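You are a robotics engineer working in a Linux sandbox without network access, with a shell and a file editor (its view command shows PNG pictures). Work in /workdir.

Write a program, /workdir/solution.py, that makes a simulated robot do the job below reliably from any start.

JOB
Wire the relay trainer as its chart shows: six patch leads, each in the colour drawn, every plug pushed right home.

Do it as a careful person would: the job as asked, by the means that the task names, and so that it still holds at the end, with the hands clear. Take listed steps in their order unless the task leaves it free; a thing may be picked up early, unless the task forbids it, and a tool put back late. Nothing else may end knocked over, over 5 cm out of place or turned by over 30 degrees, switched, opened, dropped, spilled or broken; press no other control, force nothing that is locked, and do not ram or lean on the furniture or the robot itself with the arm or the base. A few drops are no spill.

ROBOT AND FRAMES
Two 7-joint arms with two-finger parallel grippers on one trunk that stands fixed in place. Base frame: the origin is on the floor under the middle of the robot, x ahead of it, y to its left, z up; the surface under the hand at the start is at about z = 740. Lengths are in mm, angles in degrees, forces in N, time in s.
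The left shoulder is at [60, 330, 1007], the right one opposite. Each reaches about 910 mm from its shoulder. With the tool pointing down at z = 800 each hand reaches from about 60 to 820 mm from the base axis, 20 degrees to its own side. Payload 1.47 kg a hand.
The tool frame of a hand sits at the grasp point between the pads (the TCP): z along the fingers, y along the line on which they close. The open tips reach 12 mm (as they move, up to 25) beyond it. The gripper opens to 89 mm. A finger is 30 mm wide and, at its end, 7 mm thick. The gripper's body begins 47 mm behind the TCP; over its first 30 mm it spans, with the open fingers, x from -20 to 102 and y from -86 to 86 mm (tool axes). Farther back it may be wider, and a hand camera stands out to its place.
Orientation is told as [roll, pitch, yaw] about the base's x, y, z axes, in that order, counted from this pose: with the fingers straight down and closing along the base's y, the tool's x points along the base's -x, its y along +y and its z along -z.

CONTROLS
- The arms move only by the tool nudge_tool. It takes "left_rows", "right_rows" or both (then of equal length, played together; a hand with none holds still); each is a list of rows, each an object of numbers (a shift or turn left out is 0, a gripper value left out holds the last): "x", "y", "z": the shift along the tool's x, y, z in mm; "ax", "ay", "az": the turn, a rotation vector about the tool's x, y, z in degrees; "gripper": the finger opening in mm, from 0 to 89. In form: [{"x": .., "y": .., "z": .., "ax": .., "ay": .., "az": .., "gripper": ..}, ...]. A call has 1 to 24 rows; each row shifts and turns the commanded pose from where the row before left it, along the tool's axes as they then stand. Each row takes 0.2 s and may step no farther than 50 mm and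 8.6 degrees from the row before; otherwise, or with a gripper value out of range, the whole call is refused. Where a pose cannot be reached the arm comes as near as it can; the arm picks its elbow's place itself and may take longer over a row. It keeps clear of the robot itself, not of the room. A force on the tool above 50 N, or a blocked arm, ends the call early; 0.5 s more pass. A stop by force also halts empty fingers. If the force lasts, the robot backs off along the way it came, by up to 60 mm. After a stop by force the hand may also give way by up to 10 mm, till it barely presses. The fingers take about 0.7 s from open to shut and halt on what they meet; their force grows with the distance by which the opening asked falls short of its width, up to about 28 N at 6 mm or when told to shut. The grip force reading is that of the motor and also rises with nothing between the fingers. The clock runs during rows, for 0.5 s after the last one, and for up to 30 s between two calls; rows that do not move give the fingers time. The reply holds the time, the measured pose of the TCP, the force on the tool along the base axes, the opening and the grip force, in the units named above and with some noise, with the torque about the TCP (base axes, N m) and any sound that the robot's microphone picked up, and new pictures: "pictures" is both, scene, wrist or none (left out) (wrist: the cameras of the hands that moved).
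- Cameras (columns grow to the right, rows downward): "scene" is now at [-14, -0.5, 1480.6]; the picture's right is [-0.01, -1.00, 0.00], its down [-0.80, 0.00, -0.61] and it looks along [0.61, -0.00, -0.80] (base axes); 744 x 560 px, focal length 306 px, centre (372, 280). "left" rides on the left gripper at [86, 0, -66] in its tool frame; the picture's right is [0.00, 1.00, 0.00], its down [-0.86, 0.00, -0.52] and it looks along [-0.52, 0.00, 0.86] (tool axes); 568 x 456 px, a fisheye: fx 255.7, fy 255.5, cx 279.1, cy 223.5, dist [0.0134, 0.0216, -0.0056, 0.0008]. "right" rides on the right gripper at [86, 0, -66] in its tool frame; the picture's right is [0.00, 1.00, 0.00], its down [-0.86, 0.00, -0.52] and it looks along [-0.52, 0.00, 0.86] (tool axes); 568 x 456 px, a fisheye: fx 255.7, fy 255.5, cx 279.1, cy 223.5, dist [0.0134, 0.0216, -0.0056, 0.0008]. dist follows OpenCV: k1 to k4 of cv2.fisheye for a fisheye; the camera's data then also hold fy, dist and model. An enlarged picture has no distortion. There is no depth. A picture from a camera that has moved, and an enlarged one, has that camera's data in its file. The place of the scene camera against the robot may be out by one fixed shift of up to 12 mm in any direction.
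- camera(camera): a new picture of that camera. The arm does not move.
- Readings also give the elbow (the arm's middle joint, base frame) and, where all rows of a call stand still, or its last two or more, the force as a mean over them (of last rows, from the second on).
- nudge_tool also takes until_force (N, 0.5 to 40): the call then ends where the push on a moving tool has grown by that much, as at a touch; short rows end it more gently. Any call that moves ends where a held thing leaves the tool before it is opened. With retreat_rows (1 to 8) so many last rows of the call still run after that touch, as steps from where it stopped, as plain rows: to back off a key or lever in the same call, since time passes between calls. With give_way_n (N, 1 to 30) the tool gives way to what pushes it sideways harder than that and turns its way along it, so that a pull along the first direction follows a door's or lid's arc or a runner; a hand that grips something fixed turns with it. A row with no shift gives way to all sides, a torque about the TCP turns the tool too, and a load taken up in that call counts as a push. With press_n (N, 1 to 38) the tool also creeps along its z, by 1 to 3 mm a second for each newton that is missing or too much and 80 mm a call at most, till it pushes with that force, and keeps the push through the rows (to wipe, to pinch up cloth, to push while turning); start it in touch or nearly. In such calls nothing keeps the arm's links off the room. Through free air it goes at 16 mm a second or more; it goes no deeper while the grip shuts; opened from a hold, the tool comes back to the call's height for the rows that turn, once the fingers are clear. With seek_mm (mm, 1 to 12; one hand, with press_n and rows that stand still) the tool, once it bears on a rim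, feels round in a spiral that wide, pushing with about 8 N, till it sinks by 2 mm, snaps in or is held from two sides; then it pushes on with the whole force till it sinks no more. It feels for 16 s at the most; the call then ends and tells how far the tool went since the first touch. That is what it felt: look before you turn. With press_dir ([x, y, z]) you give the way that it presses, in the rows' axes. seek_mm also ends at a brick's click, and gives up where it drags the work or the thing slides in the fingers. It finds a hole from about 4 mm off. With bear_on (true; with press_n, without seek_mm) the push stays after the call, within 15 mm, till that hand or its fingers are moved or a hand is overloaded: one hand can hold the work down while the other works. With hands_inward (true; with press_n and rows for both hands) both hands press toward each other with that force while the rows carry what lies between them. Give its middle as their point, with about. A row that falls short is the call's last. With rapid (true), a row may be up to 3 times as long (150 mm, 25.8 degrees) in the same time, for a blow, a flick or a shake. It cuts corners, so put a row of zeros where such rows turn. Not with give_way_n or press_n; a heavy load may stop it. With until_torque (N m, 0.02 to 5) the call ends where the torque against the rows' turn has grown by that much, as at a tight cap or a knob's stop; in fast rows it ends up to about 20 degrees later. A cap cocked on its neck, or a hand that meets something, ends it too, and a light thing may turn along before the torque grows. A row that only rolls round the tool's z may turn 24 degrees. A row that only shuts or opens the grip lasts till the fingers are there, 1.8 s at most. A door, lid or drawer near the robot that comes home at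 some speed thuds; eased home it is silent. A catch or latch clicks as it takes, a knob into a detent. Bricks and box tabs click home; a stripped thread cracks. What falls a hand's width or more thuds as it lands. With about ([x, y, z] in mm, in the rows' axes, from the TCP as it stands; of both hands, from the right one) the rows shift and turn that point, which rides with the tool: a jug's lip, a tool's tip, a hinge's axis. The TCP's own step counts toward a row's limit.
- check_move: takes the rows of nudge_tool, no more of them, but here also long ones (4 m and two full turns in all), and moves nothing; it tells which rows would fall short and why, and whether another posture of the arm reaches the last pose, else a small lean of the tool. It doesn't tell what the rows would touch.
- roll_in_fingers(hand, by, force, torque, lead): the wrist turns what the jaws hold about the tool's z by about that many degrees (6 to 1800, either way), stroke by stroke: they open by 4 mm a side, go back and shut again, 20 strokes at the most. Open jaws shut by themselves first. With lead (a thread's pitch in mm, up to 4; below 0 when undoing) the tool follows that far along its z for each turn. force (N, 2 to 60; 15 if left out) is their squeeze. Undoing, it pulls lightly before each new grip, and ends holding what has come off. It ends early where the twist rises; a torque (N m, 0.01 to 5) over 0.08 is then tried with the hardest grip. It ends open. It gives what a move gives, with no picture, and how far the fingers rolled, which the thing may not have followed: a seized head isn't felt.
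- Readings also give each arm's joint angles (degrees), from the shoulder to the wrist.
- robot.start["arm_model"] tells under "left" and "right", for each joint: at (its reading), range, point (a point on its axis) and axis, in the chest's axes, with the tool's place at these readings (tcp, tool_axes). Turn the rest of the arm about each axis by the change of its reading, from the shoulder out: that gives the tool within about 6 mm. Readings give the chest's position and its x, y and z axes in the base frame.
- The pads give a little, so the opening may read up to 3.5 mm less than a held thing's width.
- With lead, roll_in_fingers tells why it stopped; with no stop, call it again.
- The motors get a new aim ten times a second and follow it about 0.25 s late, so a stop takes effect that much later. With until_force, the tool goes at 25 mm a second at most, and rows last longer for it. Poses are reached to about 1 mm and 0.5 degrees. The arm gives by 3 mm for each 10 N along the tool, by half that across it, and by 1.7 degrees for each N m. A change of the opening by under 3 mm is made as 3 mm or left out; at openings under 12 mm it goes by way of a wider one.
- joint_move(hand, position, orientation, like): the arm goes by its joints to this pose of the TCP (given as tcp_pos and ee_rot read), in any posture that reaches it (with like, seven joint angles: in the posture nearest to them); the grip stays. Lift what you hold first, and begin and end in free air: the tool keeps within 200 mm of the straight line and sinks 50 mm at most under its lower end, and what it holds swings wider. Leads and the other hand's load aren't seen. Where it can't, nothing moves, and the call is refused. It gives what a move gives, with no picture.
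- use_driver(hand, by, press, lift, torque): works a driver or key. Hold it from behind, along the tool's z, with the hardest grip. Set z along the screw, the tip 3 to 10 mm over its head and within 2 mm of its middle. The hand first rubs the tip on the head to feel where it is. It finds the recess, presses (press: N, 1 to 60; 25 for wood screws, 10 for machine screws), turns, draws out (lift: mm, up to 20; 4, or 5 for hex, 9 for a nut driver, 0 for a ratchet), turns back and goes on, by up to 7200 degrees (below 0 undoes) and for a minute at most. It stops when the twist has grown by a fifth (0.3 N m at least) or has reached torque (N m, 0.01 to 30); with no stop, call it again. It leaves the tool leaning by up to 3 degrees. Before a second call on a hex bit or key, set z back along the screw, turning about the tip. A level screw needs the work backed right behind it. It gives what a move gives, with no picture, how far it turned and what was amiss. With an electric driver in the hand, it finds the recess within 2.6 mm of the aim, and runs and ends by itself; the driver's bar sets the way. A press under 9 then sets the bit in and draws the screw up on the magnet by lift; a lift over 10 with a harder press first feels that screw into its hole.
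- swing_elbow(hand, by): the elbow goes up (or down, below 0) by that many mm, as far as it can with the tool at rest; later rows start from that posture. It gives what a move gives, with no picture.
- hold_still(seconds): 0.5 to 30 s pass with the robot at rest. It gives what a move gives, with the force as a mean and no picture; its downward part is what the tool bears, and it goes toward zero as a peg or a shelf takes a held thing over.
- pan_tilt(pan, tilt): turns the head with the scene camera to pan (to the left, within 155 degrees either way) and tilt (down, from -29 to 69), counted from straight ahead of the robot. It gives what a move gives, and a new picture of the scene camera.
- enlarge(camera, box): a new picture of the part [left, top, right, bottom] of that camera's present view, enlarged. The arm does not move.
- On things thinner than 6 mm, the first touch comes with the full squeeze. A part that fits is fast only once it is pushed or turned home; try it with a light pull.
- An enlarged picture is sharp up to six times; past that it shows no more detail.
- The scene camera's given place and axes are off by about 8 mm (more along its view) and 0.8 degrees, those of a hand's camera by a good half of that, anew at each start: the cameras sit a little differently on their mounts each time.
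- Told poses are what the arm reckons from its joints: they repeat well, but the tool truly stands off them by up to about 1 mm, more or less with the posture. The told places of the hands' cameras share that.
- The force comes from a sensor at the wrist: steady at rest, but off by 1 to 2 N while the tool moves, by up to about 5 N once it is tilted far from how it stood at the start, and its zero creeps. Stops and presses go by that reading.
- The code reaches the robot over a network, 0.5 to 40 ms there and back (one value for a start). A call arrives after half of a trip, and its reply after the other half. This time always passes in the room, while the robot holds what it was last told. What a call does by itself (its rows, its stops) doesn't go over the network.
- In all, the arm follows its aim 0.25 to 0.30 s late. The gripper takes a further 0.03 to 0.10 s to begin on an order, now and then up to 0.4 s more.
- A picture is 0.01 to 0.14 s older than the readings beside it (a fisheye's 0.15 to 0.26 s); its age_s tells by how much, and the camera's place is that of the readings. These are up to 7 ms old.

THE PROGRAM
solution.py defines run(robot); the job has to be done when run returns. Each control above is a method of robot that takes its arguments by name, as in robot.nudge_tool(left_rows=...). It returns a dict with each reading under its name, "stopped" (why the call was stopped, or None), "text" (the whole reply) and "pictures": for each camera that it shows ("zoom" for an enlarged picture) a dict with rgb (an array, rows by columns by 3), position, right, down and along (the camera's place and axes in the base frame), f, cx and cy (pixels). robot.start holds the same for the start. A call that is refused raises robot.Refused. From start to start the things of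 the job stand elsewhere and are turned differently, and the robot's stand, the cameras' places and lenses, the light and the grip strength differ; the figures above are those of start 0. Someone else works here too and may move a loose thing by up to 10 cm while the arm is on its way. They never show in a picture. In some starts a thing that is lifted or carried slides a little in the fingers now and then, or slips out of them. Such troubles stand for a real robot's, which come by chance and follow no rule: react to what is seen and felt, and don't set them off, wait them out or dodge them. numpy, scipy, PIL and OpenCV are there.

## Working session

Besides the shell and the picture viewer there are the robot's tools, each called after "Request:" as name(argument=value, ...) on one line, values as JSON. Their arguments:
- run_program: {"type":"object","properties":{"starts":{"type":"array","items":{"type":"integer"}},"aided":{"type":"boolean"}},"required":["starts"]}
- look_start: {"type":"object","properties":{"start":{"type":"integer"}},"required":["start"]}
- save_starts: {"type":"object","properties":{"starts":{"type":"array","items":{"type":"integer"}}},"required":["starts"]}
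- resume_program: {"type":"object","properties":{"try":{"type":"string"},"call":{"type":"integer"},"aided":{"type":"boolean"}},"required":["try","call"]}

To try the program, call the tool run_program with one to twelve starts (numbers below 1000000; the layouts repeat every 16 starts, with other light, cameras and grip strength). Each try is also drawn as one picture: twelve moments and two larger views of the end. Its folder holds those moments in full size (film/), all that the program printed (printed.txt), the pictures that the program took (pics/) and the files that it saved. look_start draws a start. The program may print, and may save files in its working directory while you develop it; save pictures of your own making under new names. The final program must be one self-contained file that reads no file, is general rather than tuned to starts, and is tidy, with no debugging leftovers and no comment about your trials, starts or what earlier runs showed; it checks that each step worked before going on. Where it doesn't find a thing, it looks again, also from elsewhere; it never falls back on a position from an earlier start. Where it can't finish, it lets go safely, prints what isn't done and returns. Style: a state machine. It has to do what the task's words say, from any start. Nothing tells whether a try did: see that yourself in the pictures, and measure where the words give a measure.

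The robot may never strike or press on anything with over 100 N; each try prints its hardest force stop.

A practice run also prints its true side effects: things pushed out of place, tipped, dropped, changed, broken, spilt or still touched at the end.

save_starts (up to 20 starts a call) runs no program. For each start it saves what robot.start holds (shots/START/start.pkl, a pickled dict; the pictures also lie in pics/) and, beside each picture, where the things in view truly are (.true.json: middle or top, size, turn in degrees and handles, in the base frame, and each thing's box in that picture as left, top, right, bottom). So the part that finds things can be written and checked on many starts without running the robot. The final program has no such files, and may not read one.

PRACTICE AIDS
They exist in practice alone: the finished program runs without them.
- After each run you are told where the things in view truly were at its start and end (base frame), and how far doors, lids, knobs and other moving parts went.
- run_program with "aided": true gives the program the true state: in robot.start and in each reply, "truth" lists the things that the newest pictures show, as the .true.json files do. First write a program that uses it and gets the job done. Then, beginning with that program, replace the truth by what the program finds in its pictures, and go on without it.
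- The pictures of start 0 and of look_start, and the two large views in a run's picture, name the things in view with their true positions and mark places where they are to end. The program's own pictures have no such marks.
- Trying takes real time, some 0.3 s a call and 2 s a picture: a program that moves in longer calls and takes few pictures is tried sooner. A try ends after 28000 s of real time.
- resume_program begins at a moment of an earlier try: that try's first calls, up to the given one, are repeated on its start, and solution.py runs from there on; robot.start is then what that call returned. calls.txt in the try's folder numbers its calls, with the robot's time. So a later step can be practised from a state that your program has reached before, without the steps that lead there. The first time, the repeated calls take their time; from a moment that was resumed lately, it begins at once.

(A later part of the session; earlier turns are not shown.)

```bash
cd /workdir/dev; cat src/6_plan.py
```

```text
# ---------------------------------------------------------------- the bench, and plans on it

@dataclass(eq=False)
class Plug:
    colour: str
    rod: Rod
    mate: "Plug" = None
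    socket: str = None
    home: bool = False
    disturbed: bool = False  # it may have moved since it was last seen
    put_off: int = 0


@dataclass(frozen=True)
class Style:
    """A way to pinch a lying plug with a corner of the pads. The hand leans over its camera's side,
    which is the cord's unless flipped, rolls round the plug and is skewed against it."""
    lean: float
    roll: float = 0
    skew: float = 0
    flip: bool = False

    @property
    def fit_to_plug_in(self):
        return not self.flip and 18 <= self.lean <= 28 and abs(self.roll) <= 6 and abs(self.skew) <= 30

    @property
    def opening(self):
        return 22 + 0.45 * abs(self.skew)

    @property
    def sweep(self):
        """The fingers' outline as they close."""
        return np.concatenate([finger_points(opening) for opening in np.linspace(13, self.opening, 3)])

    @property
    def cost(self):
        if self.fit_to_plug_in:
            return abs(self.lean - 20) / 6 + abs(self.roll) / 3 + abs(self.skew) / 12
        return 14 + abs(self.lean) / 20 + abs(self.roll) / 4 + abs(self.skew) / 15


STYLES = [Style(*values) for values in itertools.chain(
    itertools.product((20, 26), (0, -6, 6), (0, -15, 15, -30, 30)),
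    itertools.product((0, -12, 12, -24, 32, -36), (0, -8, 8, -15, 15), (0, -20, 20, -40, 40), (False, True)))]
USUAL_HOLD = Rod(np.array([-31.5, 0, 35]), direction(180, 20))
CORD_STYLES = [Style(*values) for values in itertools.product((0, 12, -15, -30), (0, -15, 15, -30, 30),
                                                              (0, -30, 30), (False, True))]


@dataclass
class Pinch:
    """A style applied to a plug: the tool's pose, the way in, and how the plug will be held.
    Applied to a cord, the real plug lies `overhang` ahead of the held one."""
    style: Style
    pose: Frame
    inwards: np.ndarray
    depth: float
    held: Rod
    overhang: float = 0.0

    @property
    def deep_enough(self):
        return self.depth > (4.2 if self.style.fit_to_plug_in else 1.5)

    @property
    def ready(self):
        return self.pose.shifted(-19 * self.inwards)

    @property
    def hover(self):
        return self.ready.shifted(65 * UP)


def make_pinch(rod, style, relief):
    ahead = -rod.axis if style.flip else rod.axis
    above = unit(UP - ahead * ahead[2])
    upright = (turn(above * style.skew) @ turn(ahead * style.roll)
               @ np.c_[-ahead, np.cross(above, ahead), -above])
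    axes, inwards = upright @ turn([0, -style.lean, 0]), upright[:, 2]
    side, slope = (1 if style.lean >= 0 else -1), np.tan(np.radians(max(abs(style.lean), 1)))
    overlap = min(15, BODY_RADIUS * (1 / slope - slope) / 2)
    pivot = rod.middle - side * (14.5 - overlap) * ahead
    corner = pivot + side * overlap * upright[:, 0] + BODY_RADIUS * inwards
    pose = Frame(corner - axes @ [15 * side, 0, 25], axes)
    blocked = max(0, -relief.gap(pose.out(style.sweep)).min()) / max(-inwards[2], 0.3)
    pose = pose.shifted(-blocked * inwards)
    turned = turn(above * style.skew)
    aligned = Rod(pivot + turned @ (rod.tip - pivot), turned @ rod.axis)
    return Pinch(style, pose, inwards, BODY_RADIUS - blocked, aligned.into(pose))


def plumb_pose(held, heading, tip):
    """The tool's pose, pointing to that azimuth, at which the held plug hangs plumb with its tip there."""
    axes = tool_axes(heading, 70)
    axes = Rotation.align_vectors([-UP], [axes @ held.axis])[0].as_matrix() @ axes
    return Frame(tip - axes @ held.tip, axes)


def seating_pose(heading, shoulder):
    """The tool's pose at which the fingers' lower edge is there."""
    axes = tool_axes(heading, 70)
    return Frame(shoulder - axes @ FINGER_EDGE, axes)


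def lying_pose(held, rod):
    """The tool's pose at which the held plug lies about as the rod does, with the fingers no lower."""
    lean = np.clip(np.degrees(np.arctan(held.axis[2] / -held.axis[0])), -40, 28)
    axes = tool_axes(0, -lean)
    axes = turn(UP * (azimuth_of(rod.axis) - azimuth_of(axes @ held.axis))) @ axes
    pose = Frame(rod.middle - axes @ held.middle, axes)
    lowest = pose.out(np.concatenate([finger_points(13), held.rings(PROFILE[1:10])]))[:, 2].min()
    return pose.shifted((rod.middle[2] - BODY_RADIUS - lowest) * UP)


def under_the_hand(heading, way):
    """A cost for a cord that leaves a socket this way while the fingers point to that azimuth."""
    return max(45 - abs((azimuth_of(way) - heading) % 360 - 180), 0) / 12


class Bench:
    """What is known of the things on the table."""

    def __init__(self):
        self.panel = None
        self.chart = None
        self.plugs = []

    @property
    def table(self):
        return NOMINAL_TABLE if self.panel is None else self.panel.origin[2] + TABLE_LEVEL

    def floor_of(self, socket):
        return self.panel.out(SOCKETS[socket] + COLLAR_FLOOR * UP)

    def seated(self, socket):
        return Rod(self.floor_of(socket) - PIN_END * UP, -UP)

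    def filled(self):
        return [plug.socket for plug in self.plugs if plug.socket]

    def loose(self, colour=None):
        return [plug for plug in self.plugs if not plug.socket and colour in (None, plug.colour)]

    def block(self, block):
        return self.panel.out(box_points(block[0:2], block[2:4], (PANEL_LEVEL, block[4]), 20))

    def chart_slices(self):
        """The chart's stand as upright blocks, each with its top."""
        for low, high in itertools.pairwise(range(-200, 121, 20)):
            face = self.chart.out([[low, -200, 0], [low, 200, 0]])
            yield (np.concatenate([face, face + 200 * direction(self.chart.yaw)]),
                   self.chart.out([high, 0, 0])[2])

    def relief(self, margin, arcs=False, without=()):
        """Heights of things widened by the margin, and with `arcs` of the cords over the sockets."""
        relief = Relief(self.table)
        if self.panel is not None:
            for block in TRAINER_BLOCKS:
                relief.add(self.block(block), self.panel.origin[2] + block[4], margin)
        if self.chart is not None:
            for points, top in self.chart_slices():
                relief.add(points, top, margin + 12)
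        for plug in self.plugs:
            if plug in without:
                continue
            if plug.socket:
                tail = self.seated(plug.socket).at(TAIL)
                relief.add(tail, tail[2] + (35 if arcs else 12), margin + (16 if arcs else BODY_RADIUS))
            else:
                ends = plug.rod.at(np.array([5, TAIL - 5]))
                relief.add(ends, ends[:, 2].max() + BODY_RADIUS, margin + BODY_RADIUS - 2)
        return relief

    def not_leads(self, view):
        """A mask of the picture's coloured things that are no loose leads."""
        things = [self.block(block) for block in TRAINER_BLOCKS[3:]]
        things += [Rod(self.floor_of(name), UP).rings([(0, 11.5)]) for name in ("+1", "+2", "-1", "-2")]
        things += [self.seated(name).rings([(PIN_END, 10), (SHOULDER + 6, 10)]) for name in self.filled()]
        things += [self.chart.out(grid(np.arange(x, x + 41, 20), np.arange(y, y + 51, 25)).reshape(-1, 3))
                   for x in range(-195, 60, 40) for y in range(-200, 200, 50)]
        mask = np.zeros(view.rgb.shape[:2], np.uint8)
        for points in things:
            if view.frame.into(points)[:, 2].min() > 5:
                pixels = np.clip(view.project(points), -5000, 5000).astype(np.int32)
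                cv2.fillConvexPoly(mask, cv2.convexHull(pixels), 1)
        return mask

    def table_grid(self, view, middle, reach):
        """Points 1 mm apart at the height of a lying plug, and where the view shows them freely."""
        points = grid(span(reach[0], 1.0), span(reach[1], 1.0)) + [*middle[:2], self.table + BODY_RADIUS]
        return points, view.shows(points) & (view.sample(points, self.not_leads(view)) == 0)

    def sight_plugs(self, view, colour, middle, reach):
        """The loose plugs of a colour that the view shows round a place, taken to lie flat."""
        rods = []
        for rod in spot_plugs(view, colour, *self.table_grid(view, middle, reach)):
            eye, level = view.frame.origin, self.panel.origin[2] + PANEL_LEVEL + BODY_RADIUS
            on_panel = eye + (rod.middle - eye) * (level - eye[2]) / (rod.middle[2] - eye[2])
            if np.all(np.abs(self.panel.into(on_panel)[:2]) < [110, 180]):
                rod = Rod.around(on_panel, rod.axis)
            outline = body_outline(view, colour, rod)
            if outline is not None:
                rod, misfit = fit_plug([(view, outline)], rod, trust_height=True)
                evidence = tail_evidence(view, colour, rod)
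                if misfit < 1.2 or abs(evidence) > 0.15:
                    rods.append(rod if evidence > 0 else rod.flipped())
        return rods

    def clearance(self, hand, relief, margin, held=None, anchor=None, leash=np.inf):
        """A test of postures: the arm and what it holds keep off the relief, and the held plug's
        tail stays within `leash` of the anchor."""
        points = np.concatenate([finger_points(40), hand_points(40)]
                                + ([held.at(np.arange(0.0, 60, 10))] if held else []))

        def allowed(joints):
            positions, axes, _, _ = hand.arm.forward(joints)
            good = relief.gap(carried_along(positions, axes, points)).min(1) > margin
            if anchor is not None:
                good &= distance(positions + axes @ held.at(TAIL), anchor) < leash
            return good & (hand.arm.link_gap(joints, relief) > margin)
        return allowed

    def pinches(self, hand, plug, rod, styles):
        """The ways in which this hand can pinch a plug lying there, as (cost, pinch, joints at hover)."""
        tight, wide = (self.relief(margin, without=[plug]) for margin in (1.5, 8))
        options = []
        for style in styles:
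            pinch = make_pinch(rod, style, tight)
            body = pinch.pose.out(hand_points(style.opening))
            if pinch.deep_enough and tight.gap(body).min() > 4:
                snug = min(wide.gap(body).min() - 8, wide.gap(pinch.pose.out(finger_points(style.opening))).min() + 4)
                options.append((style.cost + 2.5 * (snug < 0), pinch))
        if not options:
            return []
        joints, index = hand.arm.postures([pinch.pose for _, pinch in options], hand.joints)
        if not len(index):
            return []
        hovers = [options[i][1].hover for i in index]
        raised, reached = hand.arm.solve(np.array([pose.origin for pose in hovers]),
                                         np.array([pose.axes for pose in hovers]), joints, rounds=10)
        good = reached & (hand.arm.link_gap(joints, wide) > 10) & (np.abs(raised - joints).max(1) < 45)
        costs = hand.arm.strain(joints) + trip(hand.joints, raised)
        return sorted(((options[i][0] + cost, options[i][1], hover)
                       for i, cost, hover in zip(index[good], costs[good], raised[good])),
                      key=lambda option: option[0])

    def approaches(self, hand, plug, held, socket, trailing=None):
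        """The ways in which this hand can put the held plug into the socket, as (cost, heading, joints).
        The hand had better not lie over a cord that is `trailing` from there to a place."""
        tight, wide = (self.relief(margin, arcs=margin > 5, without=[plug]) for margin in (2, 6))
        points = np.concatenate([hand_points(24), finger_points(24) + [3, 0, 0]])
        options = []
        for heading in self.panel.yaw + np.arange(-60, 61, 10):
            pose = plumb_pose(held, heading, self.seated(socket).tip + 2 * UP)
            if tight.gap(pose.out(points)).min() > 0:
                cost = abs(heading - self.panel.yaw) / 30 + min(100 * np.mean(wide.gap(pose.out(points)) < 0), 3)
                if trailing is not None:
                    cost += under_the_hand(heading, trailing - pose.origin)
                options.append((cost, heading, pose))
        if not options:
            return []
        joints, index = hand.arm.postures([pose for *_, pose in options], hand.joints)
        if not len(index):
            return []
        good = hand.arm.link_gap(joints, wide) > 5
        costs = hand.arm.strain(joints) + trip(hand.joints, joints)
        return sorted(((options[i][0] + cost, options[i][1], posture)
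                       for i, cost, posture in zip(index[good], costs[good], joints[good])),
                      key=lambda option: option[0])

    def lookouts(self, point, aside):
        """Poses from which the hand camera, `aside` of a point, has it in the free half of its picture."""
        poses = []
        for height, side in itertools.product((250, 310), range(0, 360, 45)):
            axes = tool_axes(side, 17 - np.degrees(np.arctan(aside @ direction(side) / height)))
            poses.append(Frame(np.r_[(point + aside)[:2], self.table + height] - axes @ HAND_CAMERA, axes))
        return poses

    def room_round(self, point):
        """How far a point is from the trainer's walls."""
        return np.linalg.norm(np.maximum(np.abs(self.panel.into(point)[:2]) - [110, 180], 0))

    def landings(self, hand, plug, socket, heading):
        """Places in front of the trainer for the mate of a plug that goes into the socket, as (cost, rod)."""
        floor = self.floor_of(socket)
        others = [other.rod.at(np.arange(0.0, 230, 20)) for other in self.loose() if other not in (plug, plug.mate)]
        options = []
        for reach, bearing in lattice(range(200, 301, 20), range(100, 261, 10)):
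            way = direction(self.panel.yaw + bearing)
            rod = Rod(np.r_[(floor + reach * way)[:2], self.table + BODY_RADIUS], way)
            room = min([self.room_round(rod.middle)] + [distance(points, rod.middle).min() for points in others])
            beyond = [(120 - room) / 15, (NEAREST_PLACE - rod.middle[0]) / 8, (abs(rod.tip[1]) - 380) / 40,
                      (distance(rod.tip[:2], hand.arm.pivots[0, :2]) - 540) / 25, (abs(bearing - 180) - 50) / 30]
            options.append((np.maximum(beyond, 0).sum() + abs(reach - 260) / 100 + under_the_hand(heading, way), rod))
        return options

    def hoist_way(self, start, goal):
        """Where a lead that is lifted at `start` should hang on its way round the trainer to the goal.
        For each point of the way there are choices, the best first."""
        x, y, _ = self.panel.into(start)
        if x < -170:
            way = [[[min(x, -200), y, 0]]]
        else:
            y = np.sign(y) * np.clip(abs(y), 290, 380)
            way = [[[along, y, 0] for along in np.arange(min(x, 100), -200, -60)], [[-190, np.sign(y) * 270, 0]]]
        return [self.panel.out(choices) for choices in way] + [[goal]]

    def hanging_poses(self, places, camera_sides):
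        """Poses of the tool at which the held lead hangs free over one of the places."""
        return [Frame(np.r_[(place - HANG_AHEAD * direction(side))[:2], self.table + HANG_HEIGHT], tool_axes(side, 15))
                for place in places for side in camera_sides]

    def resting_places(self, plug, socket, now):
        """Open places for a plug, the best first. Its cord, coming from the socket, would turn
        it with the pin pointing away."""
        goal, crowded = self.floor_of(socket), self.relief(25, arcs=True, without=[plug])
        options = []
        for x, y, azimuth in lattice(range(-280, 81, 30), range(-360, 361, 30), range(0, 360, 30)):
            rod = Rod.around(self.panel.out([x, y, TABLE_LEVEL + BODY_RADIUS]), direction(azimuth))
            if (rod.middle[0] > NEAREST_PLACE and distance(rod.at(TAIL), goal) < SLACK_SPAN
                    and crowded.gap(rod.at(np.arange(-5.0, 90, 10))).min() > 0):
                options.append((distance(rod.middle, now.middle) / 200 + (1 - rod.axis @ now.axis) / 2
                                + 1 - rod.axis @ unit((rod.middle - goal) * [1, 1, 0])
                                + max(0, 150 - self.room_round(rod.middle)) / 40
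                                + max(0, rod.middle[0] - 680) / 25, rod))
        return [rod for _, rod in sorted(options, key=lambda option: option[0])]
```

```bash
cd /workdir/dev; cat src/2_plugs.py; cat src/1_view.py
```

```text
# ---------------------------------------------------------------- loose plugs

OUTWARDS = np.array([direction(a)[:2] for a in range(0, 360, 15)])


def tail_evidence(view, colour, rod):
    """Above 0 where the view shows the white sleeve and the cord at the rod's tail, not its tip."""
    def evidence(rod):
        across = unit(np.cross(rod.axis, rod.middle - view.frame.origin))
        sleeve = rod.at(np.arange(51.0, 57))[:, None] + np.outer(span(2, 1), across)
        cord = rod.at(np.arange(64.0, 71))[:, None] + np.outer(span(4, 1), across)
        return (lightness(view.sample(sleeve)).mean() / 255
                + tint(view.sample(cord), colour).max(1).mean())
    return evidence(rod) - evidence(rod.flipped())


def spot_plugs(view, colour, points, usable):
    """Rough places of the plugs of a colour, from the picture laid onto a grid of points 1 mm apart."""
    flat = view.sample(points, tint(view.rgb, colour)) * usable
    thick = cv2.morphologyEx(cv2.morphologyEx(flat, cv2.MORPH_CLOSE, disc(3)), cv2.MORPH_OPEN, disc(9))
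    count, labels = cv2.connectedComponents((thick > 0.25).astype(np.uint8))
    rods = []
    for label in range(1, count):
        blob = labels == label
        blob &= thick > 0.55 * thick[blob].max()
        if 170 < blob.sum() < 1500:
            cloud = points[blob]
            axis = np.linalg.svd(cloud[:, :2] - cloud[:, :2].mean(0), full_matrices=False)[2][0]
            rod = Rod.around(np.median(cloud, axis=0), np.r_[axis, 0])
            rods.append(rod if tail_evidence(view, colour, rod) > 0 else rod.flipped())
    return rods


def body_outline(view, colour, rod):
    """How far the picture's plug body near the rod extends in each direction, in pixels, or None."""
    scale = view.pixels_per_mm(rod.middle)
    middle = view.project(rod.middle)
    if not view.shows(rod.middle, border=12 * scale):
        return None
    magnify = 4 / scale  # the cut-out has four pixels to the millimetre
    shift = np.c_[magnify * np.eye(2), 140 - magnify * middle]
    strength = cv2.warpAffine(tint(view.rgb, colour), shift, (281, 281), flags=cv2.INTER_LINEAR)
    strength = cv2.GaussianBlur(strength, (0, 0), 1.0)
    level = np.percentile(strength[116:165, 116:165], 85)
    if level < 0.25:
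        return None
    mask = cv2.morphologyEx((strength > 0.52 * level).astype(np.uint8), cv2.MORPH_CLOSE, disc(15))
    count, labels, _, centres = cv2.connectedComponentsWithStats(
        cv2.morphologyEx(mask, cv2.MORPH_OPEN, disc(25)))
    if count < 2:
        return None
    body = (labels == 1 + np.argmin(distance(centres[1:], [140, 140]))).astype(np.uint8)
    pixels = np.argwhere(cv2.dilate(body, disc(7)) & mask)[:, ::-1]
    return (((pixels - 140) / magnify + middle) @ OUTWARDS.T).max(0)


def fit_plug(sightings, guess, trust_height):
    """The rod whose body best fits the outlines, given with their views, and the misfit in mm."""
    def unpack(x):
        return Rod.around(x[:3], direction(x[3], x[4]))

    def misfits(x):
        rings = unpack(x).rings(PROFILE[4:8])
        return np.concatenate([
            ((view.project(rings) @ OUTWARDS.T).max(0) - outline) / view.pixels_per_mm(x[:3]) + x[5]
            for view, outline in sightings])

    start = np.r_[guess.middle, azimuth_of(guess.axis), elevation_of(guess.axis), 0]
    weights = np.array([0, 0, 10, 0, 3, 3] if trust_height else [0, 0, 0.01, 0, 0.02, 3])
    fit = least_squares(lambda x: np.r_[misfits(x), (x - start) * weights], start,
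                        loss="soft_l1", f_scale=0.5, x_scale=[1, 1, 1, 4, 4, 1], max_nfev=40)
    return unpack(fit.x), np.sqrt(np.mean(misfits(fit.x) ** 2))


def plug_edges(rod, eye, held):
    """Points where the eye sees an edge of the plug, the directions across these edges, and whether
    the lead's colour lies on that side (1), on the other (-1) or need not lie on either (0).
    The pads hide the flanks of a held plug, and its front end mirrors the panel."""
    near = unit(np.cross(rod.axis, np.cross(eye - rod.middle, rod.axis)))
    side = np.cross(rod.axis, near)
    angles = np.radians(np.arange(0, 360, 12))[:, None]
    circle = np.cos(angles) * near + np.sin(angles) * side
    rings = PROFILE[[1, 3, 4, 5, 6, 7, 8, 9, 10]]
    lengths = np.r_[3:16:2, 20:45:2.5, 49.5:59:1.5]
    flank = np.interp(lengths, *PROFILE.T)[:, None] * side
    points = np.concatenate([rod.at(along) + radius * circle for along, radius in rings]
                            + [rod.at(lengths) + flank, rod.at(lengths) - flank])
    tangents = np.concatenate([np.cross(rod.axis, circle)] * len(rings) + [[rod.axis] * 2 * len(lengths)])
    rays = unit(points - eye)
    normals = unit(np.cross(rays, tangents))

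    def part_seen(through):
        samples = through[:, None] + np.arange(-35, 35, 0.2)[:, None] * rays[:, None] - rod.tip
        along = -samples @ rod.axis
        inside = np.sum(samples ** 2, -1) - along ** 2 < np.interp(along, *PROFILE.T) ** 2
        first = along[np.arange(len(through)), inside.argmax(1)]
        return np.where(inside.any(1), np.searchsorted(PART_ENDS, first), len(PART_ENDS) + 1)

    ahead, behind = part_seen(points + 0.15 * normals), part_seen(points - 0.15 * normals)
    edge, signs = ahead != behind, PART_COLOURED[ahead] - PART_COLOURED[behind]
    if held:
        edge &= np.abs((points - rod.tip) @ side) < 4.8
        signs *= (points - rod.middle) @ rod.axis < 0
    return points[edge], normals[edge], signs[edge]


def lead_contrast(view, colour, blur):
    """An image that is high on the lead's colour and low on white."""
    return cv2.GaussianBlur(tint(view.rgb, colour) - lightness(view.rgb) / 255, (0, 0), blur)


def edge_strength(view, image, points, normals, signs, width):
    step = view.sample(points + width * normals, image) - view.sample(points - width * normals, image)
    return np.where(signs == 0, np.abs(step), signs * step)


def trace_plug(view, colour, rod, expected, stiffness, held=False):
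    """Move the rod onto the plug's edges. The matrix `stiffness` acts on how far its middle and its
    axis are from the expected ones. Gives the rod and the share of its edges that were found."""
    image = lead_contrast(view, colour, 0.8)
    width = max(0.25, 0.8 / view.pixels_per_mm(rod.middle))
    for reach in 2.5, 1.8, 1.2, 0.8, 0.8:
        points, normals, signs = plug_edges(rod, view.frame.origin, held)
        offsets = span(reach, 0.1)
        strength = edge_strength(view, image, points[:, None] + offsets[:, None] * normals[:, None],
                                 normals[:, None], signs[:, None], width)
        best = np.argmax(strength * (1 - 0.3 * (offsets / reach) ** 2), axis=1)
        clear = np.clip(strength.max(1) / 0.2, 0, 1) * (best > 0) * (best < len(offsets) - 1) * view.shows(points)
        rows = np.c_[normals, normals * ((points - rod.middle) @ rod.axis)[:, None]]
        drift = np.r_[rod.middle - expected.middle, rod.axis - expected.axis]
        change = np.zeros(6)
        for _ in range(6):
            trust = clear / np.hypot(1, (rows @ change - offsets[best]) / (0.25 * reach)) ** 1.5
            change = np.linalg.lstsq(np.vstack([rows * trust[:, None], stiffness, np.r_[0, 0, 0, 1e3 * rod.axis]]),
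                                     np.r_[offsets[best] * trust, -stiffness @ drift, 0], rcond=None)[0]
        rod = Rod.around(rod.middle + change[:3], unit(rod.axis + change[3:]))
    return rod, np.mean((clear > 0.25) & (np.abs(rows @ change - offsets[best]) < 0.4))


def likely_plugs(views, colour, guesses, held=False):
    """Guesses are a rod, moves to try with it and a penalty for each. Gives each rod after the move
    with which it best fits the edges in the views, the best rod first."""
    images = [lead_contrast(view, colour, max(0.3 * view.pixels_per_mm(guesses[0][0].middle), 0.6)) for view in views]
    found = []
    for rod, moves, penalties in guesses:
        score = -penalties
        for view, image in zip(views, images):
            points, normals, signs = plug_edges(rod, view.frame.origin, held)
            width = max(0.45, 0.9 / view.pixels_per_mm(rod.middle))
            strength = edge_strength(view, image, points + moves[:, None], normals, signs, width)
            score = score + np.clip(strength, -0.1, 0.3).mean(1)
        found.append((score.max(), Rod(rod.tip + moves[score.argmax()], rod.axis)))
    return [rod for _, rod in sorted(found, key=lambda item: -item[0])]


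def measure_lying_plug(far, close, colour, rough):
    """The plug's place from two views, and the share of its edges that were found. It may lie flat,
    or rest on its front end with the tail lifted by the cord, or lean on something."""
    moves = lattice(span(12, 1.0), span(12, 1.0), [0])
    guesses = []
    for swing, dip in lattice(span(12, 4.0), range(0, 31, 6)):
        axis = direction(azimuth_of(rough.axis) + swing, -dip)
        lowest = Rod.around(np.zeros(3), axis).rings(PROFILE[1:7])[:, 2].min()
        guesses.append((Rod.around(rough.middle - (BODY_RADIUS + lowest) * UP, axis), moves, 0.0003 * dip))
    starts = [likely_plugs([far, close], colour, guesses)[0],
              likely_plugs([close], colour, [guess for guess in guesses if guess[2] == 0])[0]]
    resting = [trace_plug(close, colour, start, start, np.diag([0.03, 0.03, 2, 1, 1, 60])) for start in starts]
    sightings = [(view, body_outline(view, colour, rough)) for view in (far, close)]
    if all(outline is not None for _, outline in sightings):
        starts.append(fit_plug(sightings, rough, trust_height=False)[0])
    free = [trace_plug(close, colour, start, start, np.diag([0.05] * 3 + [1] * 3)) for start in starts]
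    return max([(rod, share + 0.08) for rod, share in resting] + free, key=lambda fit: fit[1])


def measure_held_plug(view, colour, tool, expected):
    """How the plug sits between the fingers, in the tool's frame, and the share of its edges found.
    It may have turned about the pinch and slid, more readily along itself than across."""
    expected, closing = expected.out(tool), tool.axes[:, 1]
    shifts = lattice(span(16, 0.8), span(8, 0.8), span(1.6, 0.8))
    guesses = []
    for pitch in span(42, 3.0):
        axis = turn(closing * pitch) @ expected.axis
        guesses.append((Rod(expected.at(PINCHED_AT) + PINCHED_AT * axis, axis),
                        shifts @ [axis, np.cross(axis, closing), closing],
                        np.abs(shifts) @ [0.0006, 0.002, 0] + 0.0003 * abs(pitch)))
    fits = []
    for rod in likely_plugs([view], colour, guesses, held=True)[:3]:
        across = np.cross(rod.axis, closing)
        stiffness = np.array([np.r_[0.4 * across, 0.4 * (BODY_MIDDLE - PINCHED_AT) * across],
                              np.r_[0.05 * rod.axis, 0, 0, 0], np.r_[0, 0, 0, across], np.r_[0, 0, 0, 30 * closing]])
        fits.append(trace_plug(view, colour, rod, expected, stiffness, held=True))
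    rod, share = max(fits, key=lambda fit: fit[1])
    return rod.into(tool), share


def measure_standing_plug(view, colour, seated):
    """How far the plug in a socket stands proud, and the share of its edges that were found."""
    moves = lattice([0], span(1.5, 0.5), np.arange(-3, 12, 0.5))
    guess = likely_plugs([view], colour, [(seated, moves, 0)])[0]
    rod, share = trace_plug(view, colour, guess, guess, np.diag([30, 0.3, 0.03, 300, 300, 0]))
    return (rod.tip - seated.tip)[2], share


def trace_cord(views, colour, rod, step=5.0, count=30):
    """Follow the cord from the rod's tail, along the smooth curve that the views agree on best.
    Gives points a step apart, and for each the number of views that show the cord there."""
    images = [cv2.GaussianBlur(np.minimum(tint(view.rgb, colour), 0.5), (0, 0), 1.0) for view in views]

    def seen_at(points):
        return np.array([view.sample(points, image) for view, image in zip(views, images)])

    bends = lattice(*[span(0.3, 0.15)] * 3)
    paths = (rod.at(TAIL + 3) + lattice(span(9, 1.5), span(9, 1.5), np.arange(-4, 26, 1.5)))[:, None]
    headings, scores = np.tile(-rod.axis, (len(paths), 1)), seen_at(paths).sum(0)[:, 0]
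    for _ in range(count):
        cells = np.rint(np.c_[paths[:, -1], 5 * headings])[np.argsort(-scores)]
        keep = np.argsort(-scores)[np.sort(np.unique(cells, axis=0, return_index=True)[1])[:300]]
        ways = unit(headings[keep, None] + bends)
        points = paths[keep, -1:] + step * ways
        scores = (scores[keep, None] + seen_at(points).sum(0)
                  - 1.5 * distance(ways, headings[keep, None]) ** 2).ravel()
        paths = np.concatenate([np.repeat(paths[keep], len(bends), axis=0), points.reshape(-1, 1, 3)], 1)
        headings = ways.reshape(-1, 3)
    path = paths[np.argmax(scores)]
    return path, (seen_at(path[None])[:, 0] > 0.22).sum(0)


def cord_distances(view, points, usable, colour, rods):
    """For each pair of rods, a cost of getting from tail to tail that is low along a cord."""
    flat = (view.sample(points, tint(view.rgb, colour)) * usable)
    flat = cv2.dilate(flat, disc(3))[::3, ::3]
    places = points[::3, ::3].reshape(-1, 3)
    toll = np.interp(flat, [0.08, 0.25], [30, 1]).ravel()
    index = np.arange(toll.size).reshape(flat.shape)
    a = np.concatenate([index[1:].ravel(), index[:, 1:].ravel()])
    b = np.concatenate([index[:-1].ravel(), index[:, :-1].ravel()])
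    graph = coo_matrix((toll[a] + toll[b], (a, b)), shape=(toll.size,) * 2)
    tails = [np.argmin(distance(places, rod.at(TAIL + 4))) for rod in rods]
    for rod in rods:
        body = distance(places, rod.at(25.0)) < 22
        graph.data[body[a] | body[b]] = 60
    return dijkstra(graph.tocsr(), directed=False, indices=tails)[:, tails]


# ---------------------------------------------------------------- pictures

class View:
    """A picture with its camera. `mount` holds the axes of what carries the camera and `error`
    the camera's true shift and turn against its told place, in these axes."""

    def __init__(self, picture, mount, error):
        self.picture, self.mount = picture, mount
        self.rgb = picture["rgb"]
        u, _, vt = np.linalg.svd(np.array([picture[k] for k in ("right", "down", "along")]).T)
        self.frame = Frame(np.array(picture["position"]) + mount @ error[:3],
                           turn(mount @ error[3:]) @ u @ vt)
        self.focal = np.array([picture["f"], picture.get("fy", picture["f"])])
        self.centre = np.array([picture["cx"], picture["cy"]])
        self.fisheye = picture["dist"] if picture.get("model") == "fisheye" else None

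    def corrected(self, error):
        return View(self.picture, self.mount, error)

    def project(self, points):
        q = self.frame.into(points)
        if self.fisheye is None:
            return q[..., :2] / np.maximum(q[..., 2:], 1e-3) * self.focal + self.centre
        off_axis = np.hypot(q[..., 0], q[..., 1]) + 1e-9
        angle = np.arctan2(off_axis, q[..., 2])
        bent = angle * np.polyval([*self.fisheye[::-1], 1.0], np.minimum(angle, 1.4) ** 2)
        return q[..., :2] * (bent / off_axis)[..., None] * self.focal + self.centre

    def shows(self, points, border=2):
        pixels = self.project(points)
        inside = np.all((pixels >= border) & (pixels < np.array(self.rgb.shape[1::-1]) - border), -1)
        if self.fisheye is not None:
            inside &= distance(pixels, self.centre) < 1.08 * self.focal[0] - border
        return inside

    def pixels_per_mm(self, point):
        return self.focal[0] / distance(point, self.frame.origin)

    def sample(self, points, image=None):
        """The picture, or an image of its size, at a two-dimensional array of points."""
        pixels = np.clip(self.project(points), -1e4, 1e4).astype(np.float32)
        return cv2.remap(self.rgb if image is None else image, pixels[..., 0], pixels[..., 1],
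                         cv2.INTER_LINEAR)

    def box_round(self, points, least=45):
        """A box for enlarging, of the picture's proportions, that holds these points."""
        pixels = self.project(points).reshape(-1, 2)
        size = np.array(self.rgb.shape[1::-1])
        shape = size / size[0] if self.fisheye is None else np.ones(2)
        half = shape * max(least, np.max(np.ptp(pixels, axis=0) / 2 / shape))
        half = np.minimum(half, size / 2 - 1)
        middle = np.clip((pixels.min(0) + pixels.max(0)) / 2, half, size - half)
        return [int(v) for v in (*(middle - half), *(middle + half))]


def lightness(rgb):
    """High on white and grey, low on black and on any strong colour."""
    return rgb.min(-1).astype(np.float32)


def tint(rgb, colour):
    """How strongly each pixel has that colour: about 0 on grey and 0.7 on a lead."""
    r, g, b = np.moveaxis(rgb.astype(np.float32), -1, 0)
    if colour == "red":
        excess = r - np.maximum(g, b) - np.maximum(g - b, 0)
    elif colour == "yellow":
        excess = np.minimum(np.minimum(r, g) - b, 2.5 * g - 1.2 * r - b)
    else:
        excess = np.minimum(b - r, 2.5 * (b - g))
    return np.maximum(excess, 0) / (np.maximum(np.maximum(r, g), b) + 15)


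def disc(diameter):
    size = max(1, int(round(diameter))) | 1
    return cv2.getStructuringElement(cv2.MORPH_ELLIPSE, (size, size))


def best_match(image, template):
    """Score of the template's best place, and its offset (row, column) from the image's middle."""
    scores = cv2.matchTemplate(image, template, cv2.TM_CCOEFF_NORMED)
    peak = np.array(np.unravel_index(np.argmax(scores), scores.shape))
    offset = peak - (np.array(scores.shape) - 1) / 2
    if np.any(peak == 0) or np.any(peak == np.array(scores.shape) - 1):
        return 0.0, offset
    top = scores[tuple(peak)]
    for axis, step in enumerate(np.eye(2, dtype=int)):
        before, after = scores[tuple(peak - step)], scores[tuple(peak + step)]
        offset[axis] += (before - after) / min(2 * (before + after - 2 * top), -1e-6)
    return float(top), offset


def span(half, step):
    return np.arange(-round(half / step), round(half / step) + 1) * step


# ---------------------------------------------------------------- the panel

def draw_collars(points, centres):
    gap = np.min([distance(points, centre) for centre in centres], axis=0)
    return np.clip(gap - COLLAR_RADIUS + 0.5, 0, 1).astype(np.float32)


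def find_socket_field(view, frames, reach):
    """Of these planes, the one on which the view best shows the pattern of the sockets, within
    `reach` (x, y) of its origin. Gives the score and the frame, shifted onto the pattern."""
    step, middle = 2.0, np.array([-40.0, 0.0, 0.0])
    template = draw_collars(grid(span(46, step), span(166, step)) + middle, SOCKETS.values())
    points = grid(span(46 + reach[0], step), span(166 + reach[1], step)) + middle
    light = cv2.GaussianBlur(np.log(lightness(view.rgb) + 30), (0, 0), 0.8)
    found = []
    for frame in frames:
        flat = view.sample(frame.out(points), light)
        flat = flat - cv2.morphologyEx(flat, cv2.MORPH_CLOSE, np.ones((15, 15)))
        score, offset = best_match(flat, template)
        found.append((score, Frame(frame.out([*offset * step, 0]), frame.axes)))
    return max(found, key=lambda item: item[0])


def find_collars(view, frame, names, reach, least=0.8):
    """Where the view shows these sockets' collars, as points in the frame's plane."""
    step = 0.5
    template = draw_collars(grid(span(13, step), span(13, step)), [np.zeros(3)])
    window = grid(span(13 + reach, step), span(13 + reach, step))
    light = lightness(view.rgb)
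    found = {}
    for name in names:
        score, offset = best_match(view.sample(frame.out(window + SOCKETS[name]), light), template)
        point = frame.out(SOCKETS[name] + [*offset * step, 0])
        if score > least and view.shows(point, border=15):
            found[name] = point
    return found


def fit_panel(views, panel, error, move_panel):
    """Fit the error of the views' camera, and the panel's place with it, to the collars seen.
    Gives the error, the panel, the number of collars seen in each view and the misfit in mm."""
    def unpack(x):
        return x[:6], Frame(panel.origin + x[6:9], turn(UP * x[9]) @ panel.axes)

    sightings = []
    for view in views:
        view = view.corrected(error)
        score, seen = find_socket_field(
            view, [Frame(panel.origin, turn(UP * a) @ panel.axes) for a in (-3, 0, 3)], (40, 40))
        collars = find_collars(view, seen, SOCKETS, reach=10)
        sightings.append((np.array([SOCKETS[name] for name in collars]).reshape(-1, 3),
                          view.project(np.reshape(list(collars.values()), (-1, 3)))))

    def misfits(x):
        trial, frame = unpack(x)
        return np.concatenate([
            (view.corrected(trial).project(frame.out(places)) - pixels).ravel()
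            / view.pixels_per_mm(panel.origin) for view, (places, pixels) in zip(views, sightings)])

    weights = np.array([0.03] * 3 + [0.3] * 3 + [0.001 if move_panel else 100] * 4)
    fit = least_squares(lambda x: np.r_[misfits(x), x * weights], np.r_[error, np.zeros(4)],
                        loss="soft_l1", f_scale=0.5)
    counts = [len(places) for places, _ in sightings]
    misfit = np.percentile(np.abs(misfits(fit.x)), 90) if sum(counts) else np.inf
    return *unpack(fit.x), counts, misfit


class PanelMap:
    """A flat picture of the bare panel, by which it is found again among plugs and cords."""
    STEP = 0.5
    MARKS = [place + [shift, 0, 0] for place in SOCKETS.values() for shift in (0, -21)] + [
        np.array([25.0, y, 0]) for y in (145, 108, 45, -55, -151)]

    def __init__(self, views, panel):
        on_panel = panel.out(grid(span(110, self.STEP), span(180, self.STEP)) + PANEL_LEVEL * UP)
        layers = [np.where(view.shows(on_panel), lightness(view.sample(on_panel)), np.nan) for view in views]
        layers = np.array([layer / np.nanpercentile(layer, 70) for layer in layers])
        self.image = np.ma.median(np.ma.masked_invalid(layers), axis=0).filled(1).astype(np.float32)

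    def locate(self, view, panel, reach):
        """The panel's frame as the view shows it, within `reach` of the given one, or None."""
        thin = 1 if reach < 20 else 2
        step = self.STEP * thin
        light = lightness(view.rgb)
        window = grid(span(12 + reach, step), span(18 + reach, step)) + PANEL_LEVEL * UP
        known, seen = [], []
        for mark in self.MARKS:
            row, column = (mark[:2] + [110, 180]) / self.STEP
            patch = cv2.getRectSubPix(self.image, (73, 49), (column, row))[::thin, ::thin]
            score, offset = best_match(view.sample(panel.out(window + mark), light), patch)
            if score > 0.72:
                known.append(mark[:2])
                seen.append(mark[:2] + offset * step)
        if len(known) < 3:
            return None
        move, agree = cv2.estimateAffinePartial2D(np.array(known), np.array(seen),
                                                  ransacReprojThreshold=2.0 * thin)
        if move is None or agree.sum() < 2 + thin or abs(np.hypot(*move[:, 0]) - 1) > 0.03:
            return None
        known, seen = (np.array(points)[agree.ravel() > 0].mean(0) for points in (known, seen))
        axes = turn(UP * azimuth_of(move[:, 0]))
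        return Frame(panel.out(np.r_[seen, 0] - axes @ np.r_[known, 0]), panel.axes @ axes)
```

```bash
cd /workdir/dev; cat src/4_arm.py; cat ed.py; cat mont.py crop.py
```

```text
# ---------------------------------------------------------------- the arm and what is in its way

def box_points(xs, ys, zs, step):
    """Points on the faces of a box."""
    ticks = [np.linspace(a, b, max(2, int(np.ceil(abs(b - a) / step)) + 1)) for a, b in (xs, ys, zs)]
    points = np.stack(np.meshgrid(*ticks, indexing="ij"), -1)
    on_face = np.ones(points.shape[:3], bool)
    on_face[1:-1, 1:-1, 1:-1] = False
    return points[on_face]


def finger_points(opening):
    """The outline of both fingers in the tool's frame."""
    half = opening / 2
    finger = np.concatenate([box_points((-15, 15), (half, half + 7), (15, 25), 7.5),
                             box_points((-15, 15), (half, half + 14), (-20, 14), 10)])
    return np.concatenate([finger, finger * [1, -1, 1]])


def hand_points(opening):
    """The outline of the gripper behind its fingers, with the camera, in the tool's frame."""
    half = opening / 2
    link = np.linspace([7, half + 14, -20], [7, half + 52, -45], 6)
    side = np.concatenate([box_points((-13, 13), (half, half + 18), (-47, -25), 11),
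                           link, link * [-1, 1, 1]])
    return np.concatenate([side, side * [1, -1, 1],
                           box_points((-22, 31), (-52, 52), (-77, -47), 13),
                           box_points((-37, 37), (-50, 50), (-160, -77), 25),
                           box_points((-57, -33), (-17, 17), (-121, -83), 17),
                           box_points((70, 104), (-18, 18), (-107, -66), 12),
                           box_points((104, 116), (-18, 18), (-100, -80), 12),
                           box_points((-38, 38), (-38, 38), (-290, -160), 40)])


class Relief:
    """A height map of what the arm must keep off."""
    STEP = 2.0
    CORNER = np.array([0.0, -900.0])

    def __init__(self, level):
        self.heights = np.full((650, 900), level, np.float32)

    def cells(self, points):
        cells = np.rint((points[..., :2] - self.CORNER) / self.STEP).astype(int)
        return np.clip(cells, 0, np.array(self.heights.shape) - 1)

    def add(self, points, top, margin):
        """Raise the map to `top` under the points' convex hull, widened by the margin."""
        angles = np.linspace(0, 360, 12, endpoint=False)
        rim = np.reshape(points, (-1, 1, 3)) + margin * np.array([direction(a) for a in angles])
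        cells = self.cells(rim.reshape(-1, 3))
        low, high = cells.min(0), cells.max(0) + 1
        mask = np.zeros(high - low, np.uint8)
        cv2.fillConvexPoly(mask, cv2.convexHull((cells - low)[:, ::-1].astype(np.int32)), 1)
        part = self.heights[low[0]:high[0], low[1]:high[1]]
        part[mask > 0] = np.maximum(part[mask > 0], top)

    def gap(self, points):
        """How high each point is above the map."""
        cells = self.cells(points)
        return points[..., 2] - self.heights[cells[..., 0], cells[..., 1]]


def carried_along(positions, axes, points):
    """Points of the tool's frame at many poses of the tool."""
    return positions[:, None] + points @ np.swapaxes(axes, 1, 2)


class Arm:
    """The kinematics of one arm, for many sets of joint angles at once."""
    LINK_RADIUS = 52.0

    def __init__(self, start, side):
        model = start["arm_model"][side]
        chest = Frame(np.array(start["chest position"]), np.array(start["chest axes"]).T)
        self.zero, self.limits = np.array(model["at"]), np.array(model["range"]).T
        self.pivots = chest.out(model["point"])
        self.hinges = unit(np.array(model["axis"]) @ chest.axes.T)
        u, _, vt = np.linalg.svd(chest.axes @ np.array(model["tool_axes"]).T)
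        self.tool = Frame(chest.out(model["tcp"]), u @ vt)
        self.sign = 1 if side == "left" else -1

    def forward(self, joints):
        """The tool's positions and axes, and the joints' pivots and hinges."""
        joints = np.atleast_2d(joints)
        axes, shift = np.tile(np.eye(3), (len(joints), 1, 1)), np.zeros((len(joints), 3))
        pivots, hinges = [], []
        for pivot, hinge, angles in zip(self.pivots, self.hinges, (joints - self.zero).T):
            pivots.append(axes @ pivot + shift)
            hinges.append(axes @ hinge)
            axes = axes @ turn(angles[:, None] * hinge)
            shift = pivots[-1] - axes @ pivot
        return (axes @ self.tool.origin + shift, axes @ self.tool.axes,
                np.stack(pivots, 1), np.stack(hinges, 1))

    def pose(self, joints):
        positions, axes, _, _ = self.forward(joints)
        return Frame(positions[0], axes[0])

    def solve(self, positions, axes, seeds, rounds=36):
        """Joint angles for these poses, each from its seed, and whether each pose is reached."""
        joints = np.array(np.atleast_2d(seeds), float)
        low, high = self.limits[0] + 6, self.limits[1] - 6
        low[3] = 36  # short of the stretched elbow
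        for count in range(rounds):
            now, now_axes, pivots, hinges = self.forward(joints)
            miss = np.c_[(positions - now) / 250, np.radians(turn_of(axes @ np.swapaxes(now_axes, 1, 2)))]
            columns = np.concatenate([np.cross(hinges, now[:, None] - pivots) / 250, hinges], -1)
            jacobian = np.swapaxes(columns, 1, 2)
            wish = 0.01 * (np.maximum(low + 12 - joints, 0) - np.maximum(joints - high + 12, 0))
            wish[:, 2] -= 0.002 * joints[:, 2]
            wish *= count < rounds - 10
            push = np.linalg.solve(jacobian @ columns + 2e-3 * np.eye(6),
                                   miss[..., None] - jacobian @ wish[..., None])
            step = (columns @ push)[..., 0] + wish
            step *= np.minimum(1, 0.4 / (np.abs(step).max(1, keepdims=True) + 1e-9))
            joints = np.clip(joints + np.degrees(step), low, high)
        return joints, np.linalg.norm(miss, axis=1) < 1e-3

    def postures(self, poses, present):
        """Joint angles that reach these poses, from several seeds, and the index of each one's pose."""
        wrists = [(60, -130), (60, 0), (60, 130), (-50, 0)]
        index = np.repeat(np.arange(len(poses)), len(wrists) + 1)
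        seeds = []
        for pose in poses:
            bearing = -self.sign * azimuth_of(pose.origin - self.pivots[0])
            seeds += [present] + [[bearing, 25, 0, 115, 0, bend, spin] for bend, spin in wrists]
        joints, reached = self.solve(np.array([pose.origin for pose in poses])[index],
                                     np.array([pose.axes for pose in poses])[index], seeds)
        return joints[reached], index[reached]

    def strain(self, joints):
        """A cost that grows near the joints' limits, the stretched elbow and a wound-up wrist."""
        room = np.minimum(joints - self.limits[0], self.limits[1] - joints)
        return (np.maximum(18 - room, 0).sum(1) / 6 + np.maximum(65 - joints[:, 3], 0) / 10
                + np.abs(joints[:, [2, 4, 6]]) @ [1 / 60, 1 / 90, 1 / 180])

    def link_gap(self, joints, relief):
        """How far the forearm and the wrist stay above the map."""
        pivots = self.forward(joints)[2]
        spine = np.concatenate([np.linspace(pivots[:, 3], pivots[:, 4], 7, axis=1), pivots[:, 6:]], 1)
        skin = [-UP] + [direction(a, -35) for a in range(0, 360, 60)]
        return relief.gap(spine[:, :, None] + self.LINK_RADIUS * np.array(skin)).min((1, 2))

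    def route(self, start, goal, allowed, stray, depth=2):
        """Postures to pass by straight moves of the joints, up to the goal, or None. `allowed`
        judges postures; `stray` is how far the tool may leave the straight line."""
        count = int(np.clip(np.abs(goal - start).max() / 3, 8, 40))
        way = np.linspace(start, goal, count)
        positions = self.forward(way)[0]
        line = np.linspace(positions[0], positions[-1], count)
        sinks = positions[:, 2].min() < line[:, 2].min() - 35
        if not sinks and distance(positions, line).max() < stray and allowed(way[1:-1]).all():
            return [goal]
        if depth == 0:
            return None
        halfway = (start + goal) / 2
        vias = line.mean(0) + np.array([[0, 0, 0], [0, 0, 25], [0, 0, 55], [-60, 0, 30], [0, 0, 100],
                                        [-80, 0, 80], [0, 0, 170]])
        joints, reached = self.solve(vias, self.pose(halfway).axes, [halfway] * len(vias), rounds=20)
        for via in joints[reached & allowed(joints)]:
            first = self.route(start, via, allowed, stray, depth - 1)
            second = first and self.route(via, goal, allowed, stray, depth - 1)
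            if second:
                return first + second
        return None


def trip(start, goals):
    """A cost for the way from one posture to others."""
    return np.abs(goals - start).max(-1) / 120

def sub(p, old, new, count=1):
    p='/workdir/dev/'+p; s=open(p).read()
    assert s.count(old)>=1, (p, old)
    open(p,'w').write(s.replace(old,new,count))
def between(p, a, b, new):
    p='/workdir/dev/'+p; s=open(p).read(); i=s.index(a); j=s.index(b,i) if b else len(s)
    open(p,'w').write(s[:i]+new+s[j:])
H,V,P,C,A,N,L,J=['src/'+n+'.py' for n in '0_head 1_view 2_plugs 3_chart 4_arm 5_hand 6_plan 7_job'.split()]
from dbg import *
# mont.py RUN cols width n n n ... (or RUN:n)
r=sys.argv[1]; cols=int(sys.argv[2]); w=int(sys.argv[3]); ims=[]
for a in sys.argv[4:]:
    if ':' in a: r,a=a.split(':')
    if '-' in a:
        lo,hi=map(int,a.split('-')); fs=[f for f in sorted(glob.glob(rundir(r)+'/p*.pkl')) if lo<=int(os.path.basename(f)[1:].split('_')[0])<=hi]
    else: fs=glob.glob(rundir(r)+f'/p{int(a):03d}_*.pkl')
    for f in fs:
        s=Snap(f); im=s.view.rgb[...,::-1]; k=w/im.shape[1]; im=cv2.resize(im,None,fx=k,fy=k,interpolation=cv2.INTER_AREA if k<1 else cv2.INTER_CUBIC)
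        cv2.putText(im,os.path.basename(f)[1:-4],(3,14),0,.5,(0,255,0),1); ims.append(im)
sheet(ims,cols)
from dbg import *
# crop.py cols size RUN:n:socket|x,y,z:half ...
cols=int(sys.argv[1]); size=int(sys.argv[2]); ims=[]
for a in sys.argv[3:]:
    r,n,w,half=a.split(':'); s=snap(r,int(n)); v=s.view
    p=s.bench.floor_of(w)+20*UP if w in SOCKETS else (s.P.rod.middle if w=='P' else np.array(list(map(float,w.split(',')))))
    c=v.project(p); k=size/2/(float(half)*v.pixels_per_mm(p))
    im=cv2.warpAffine(v.rgb,np.c_[k*np.eye(2),size/2-k*c],(size,size),flags=cv2.INTER_CUBIC)[...,::-1].copy()
    cv2.putText(im,a,(3,14),0,.45,(0,255,0),1); ims.append(im)
sheet(ims,cols)
```

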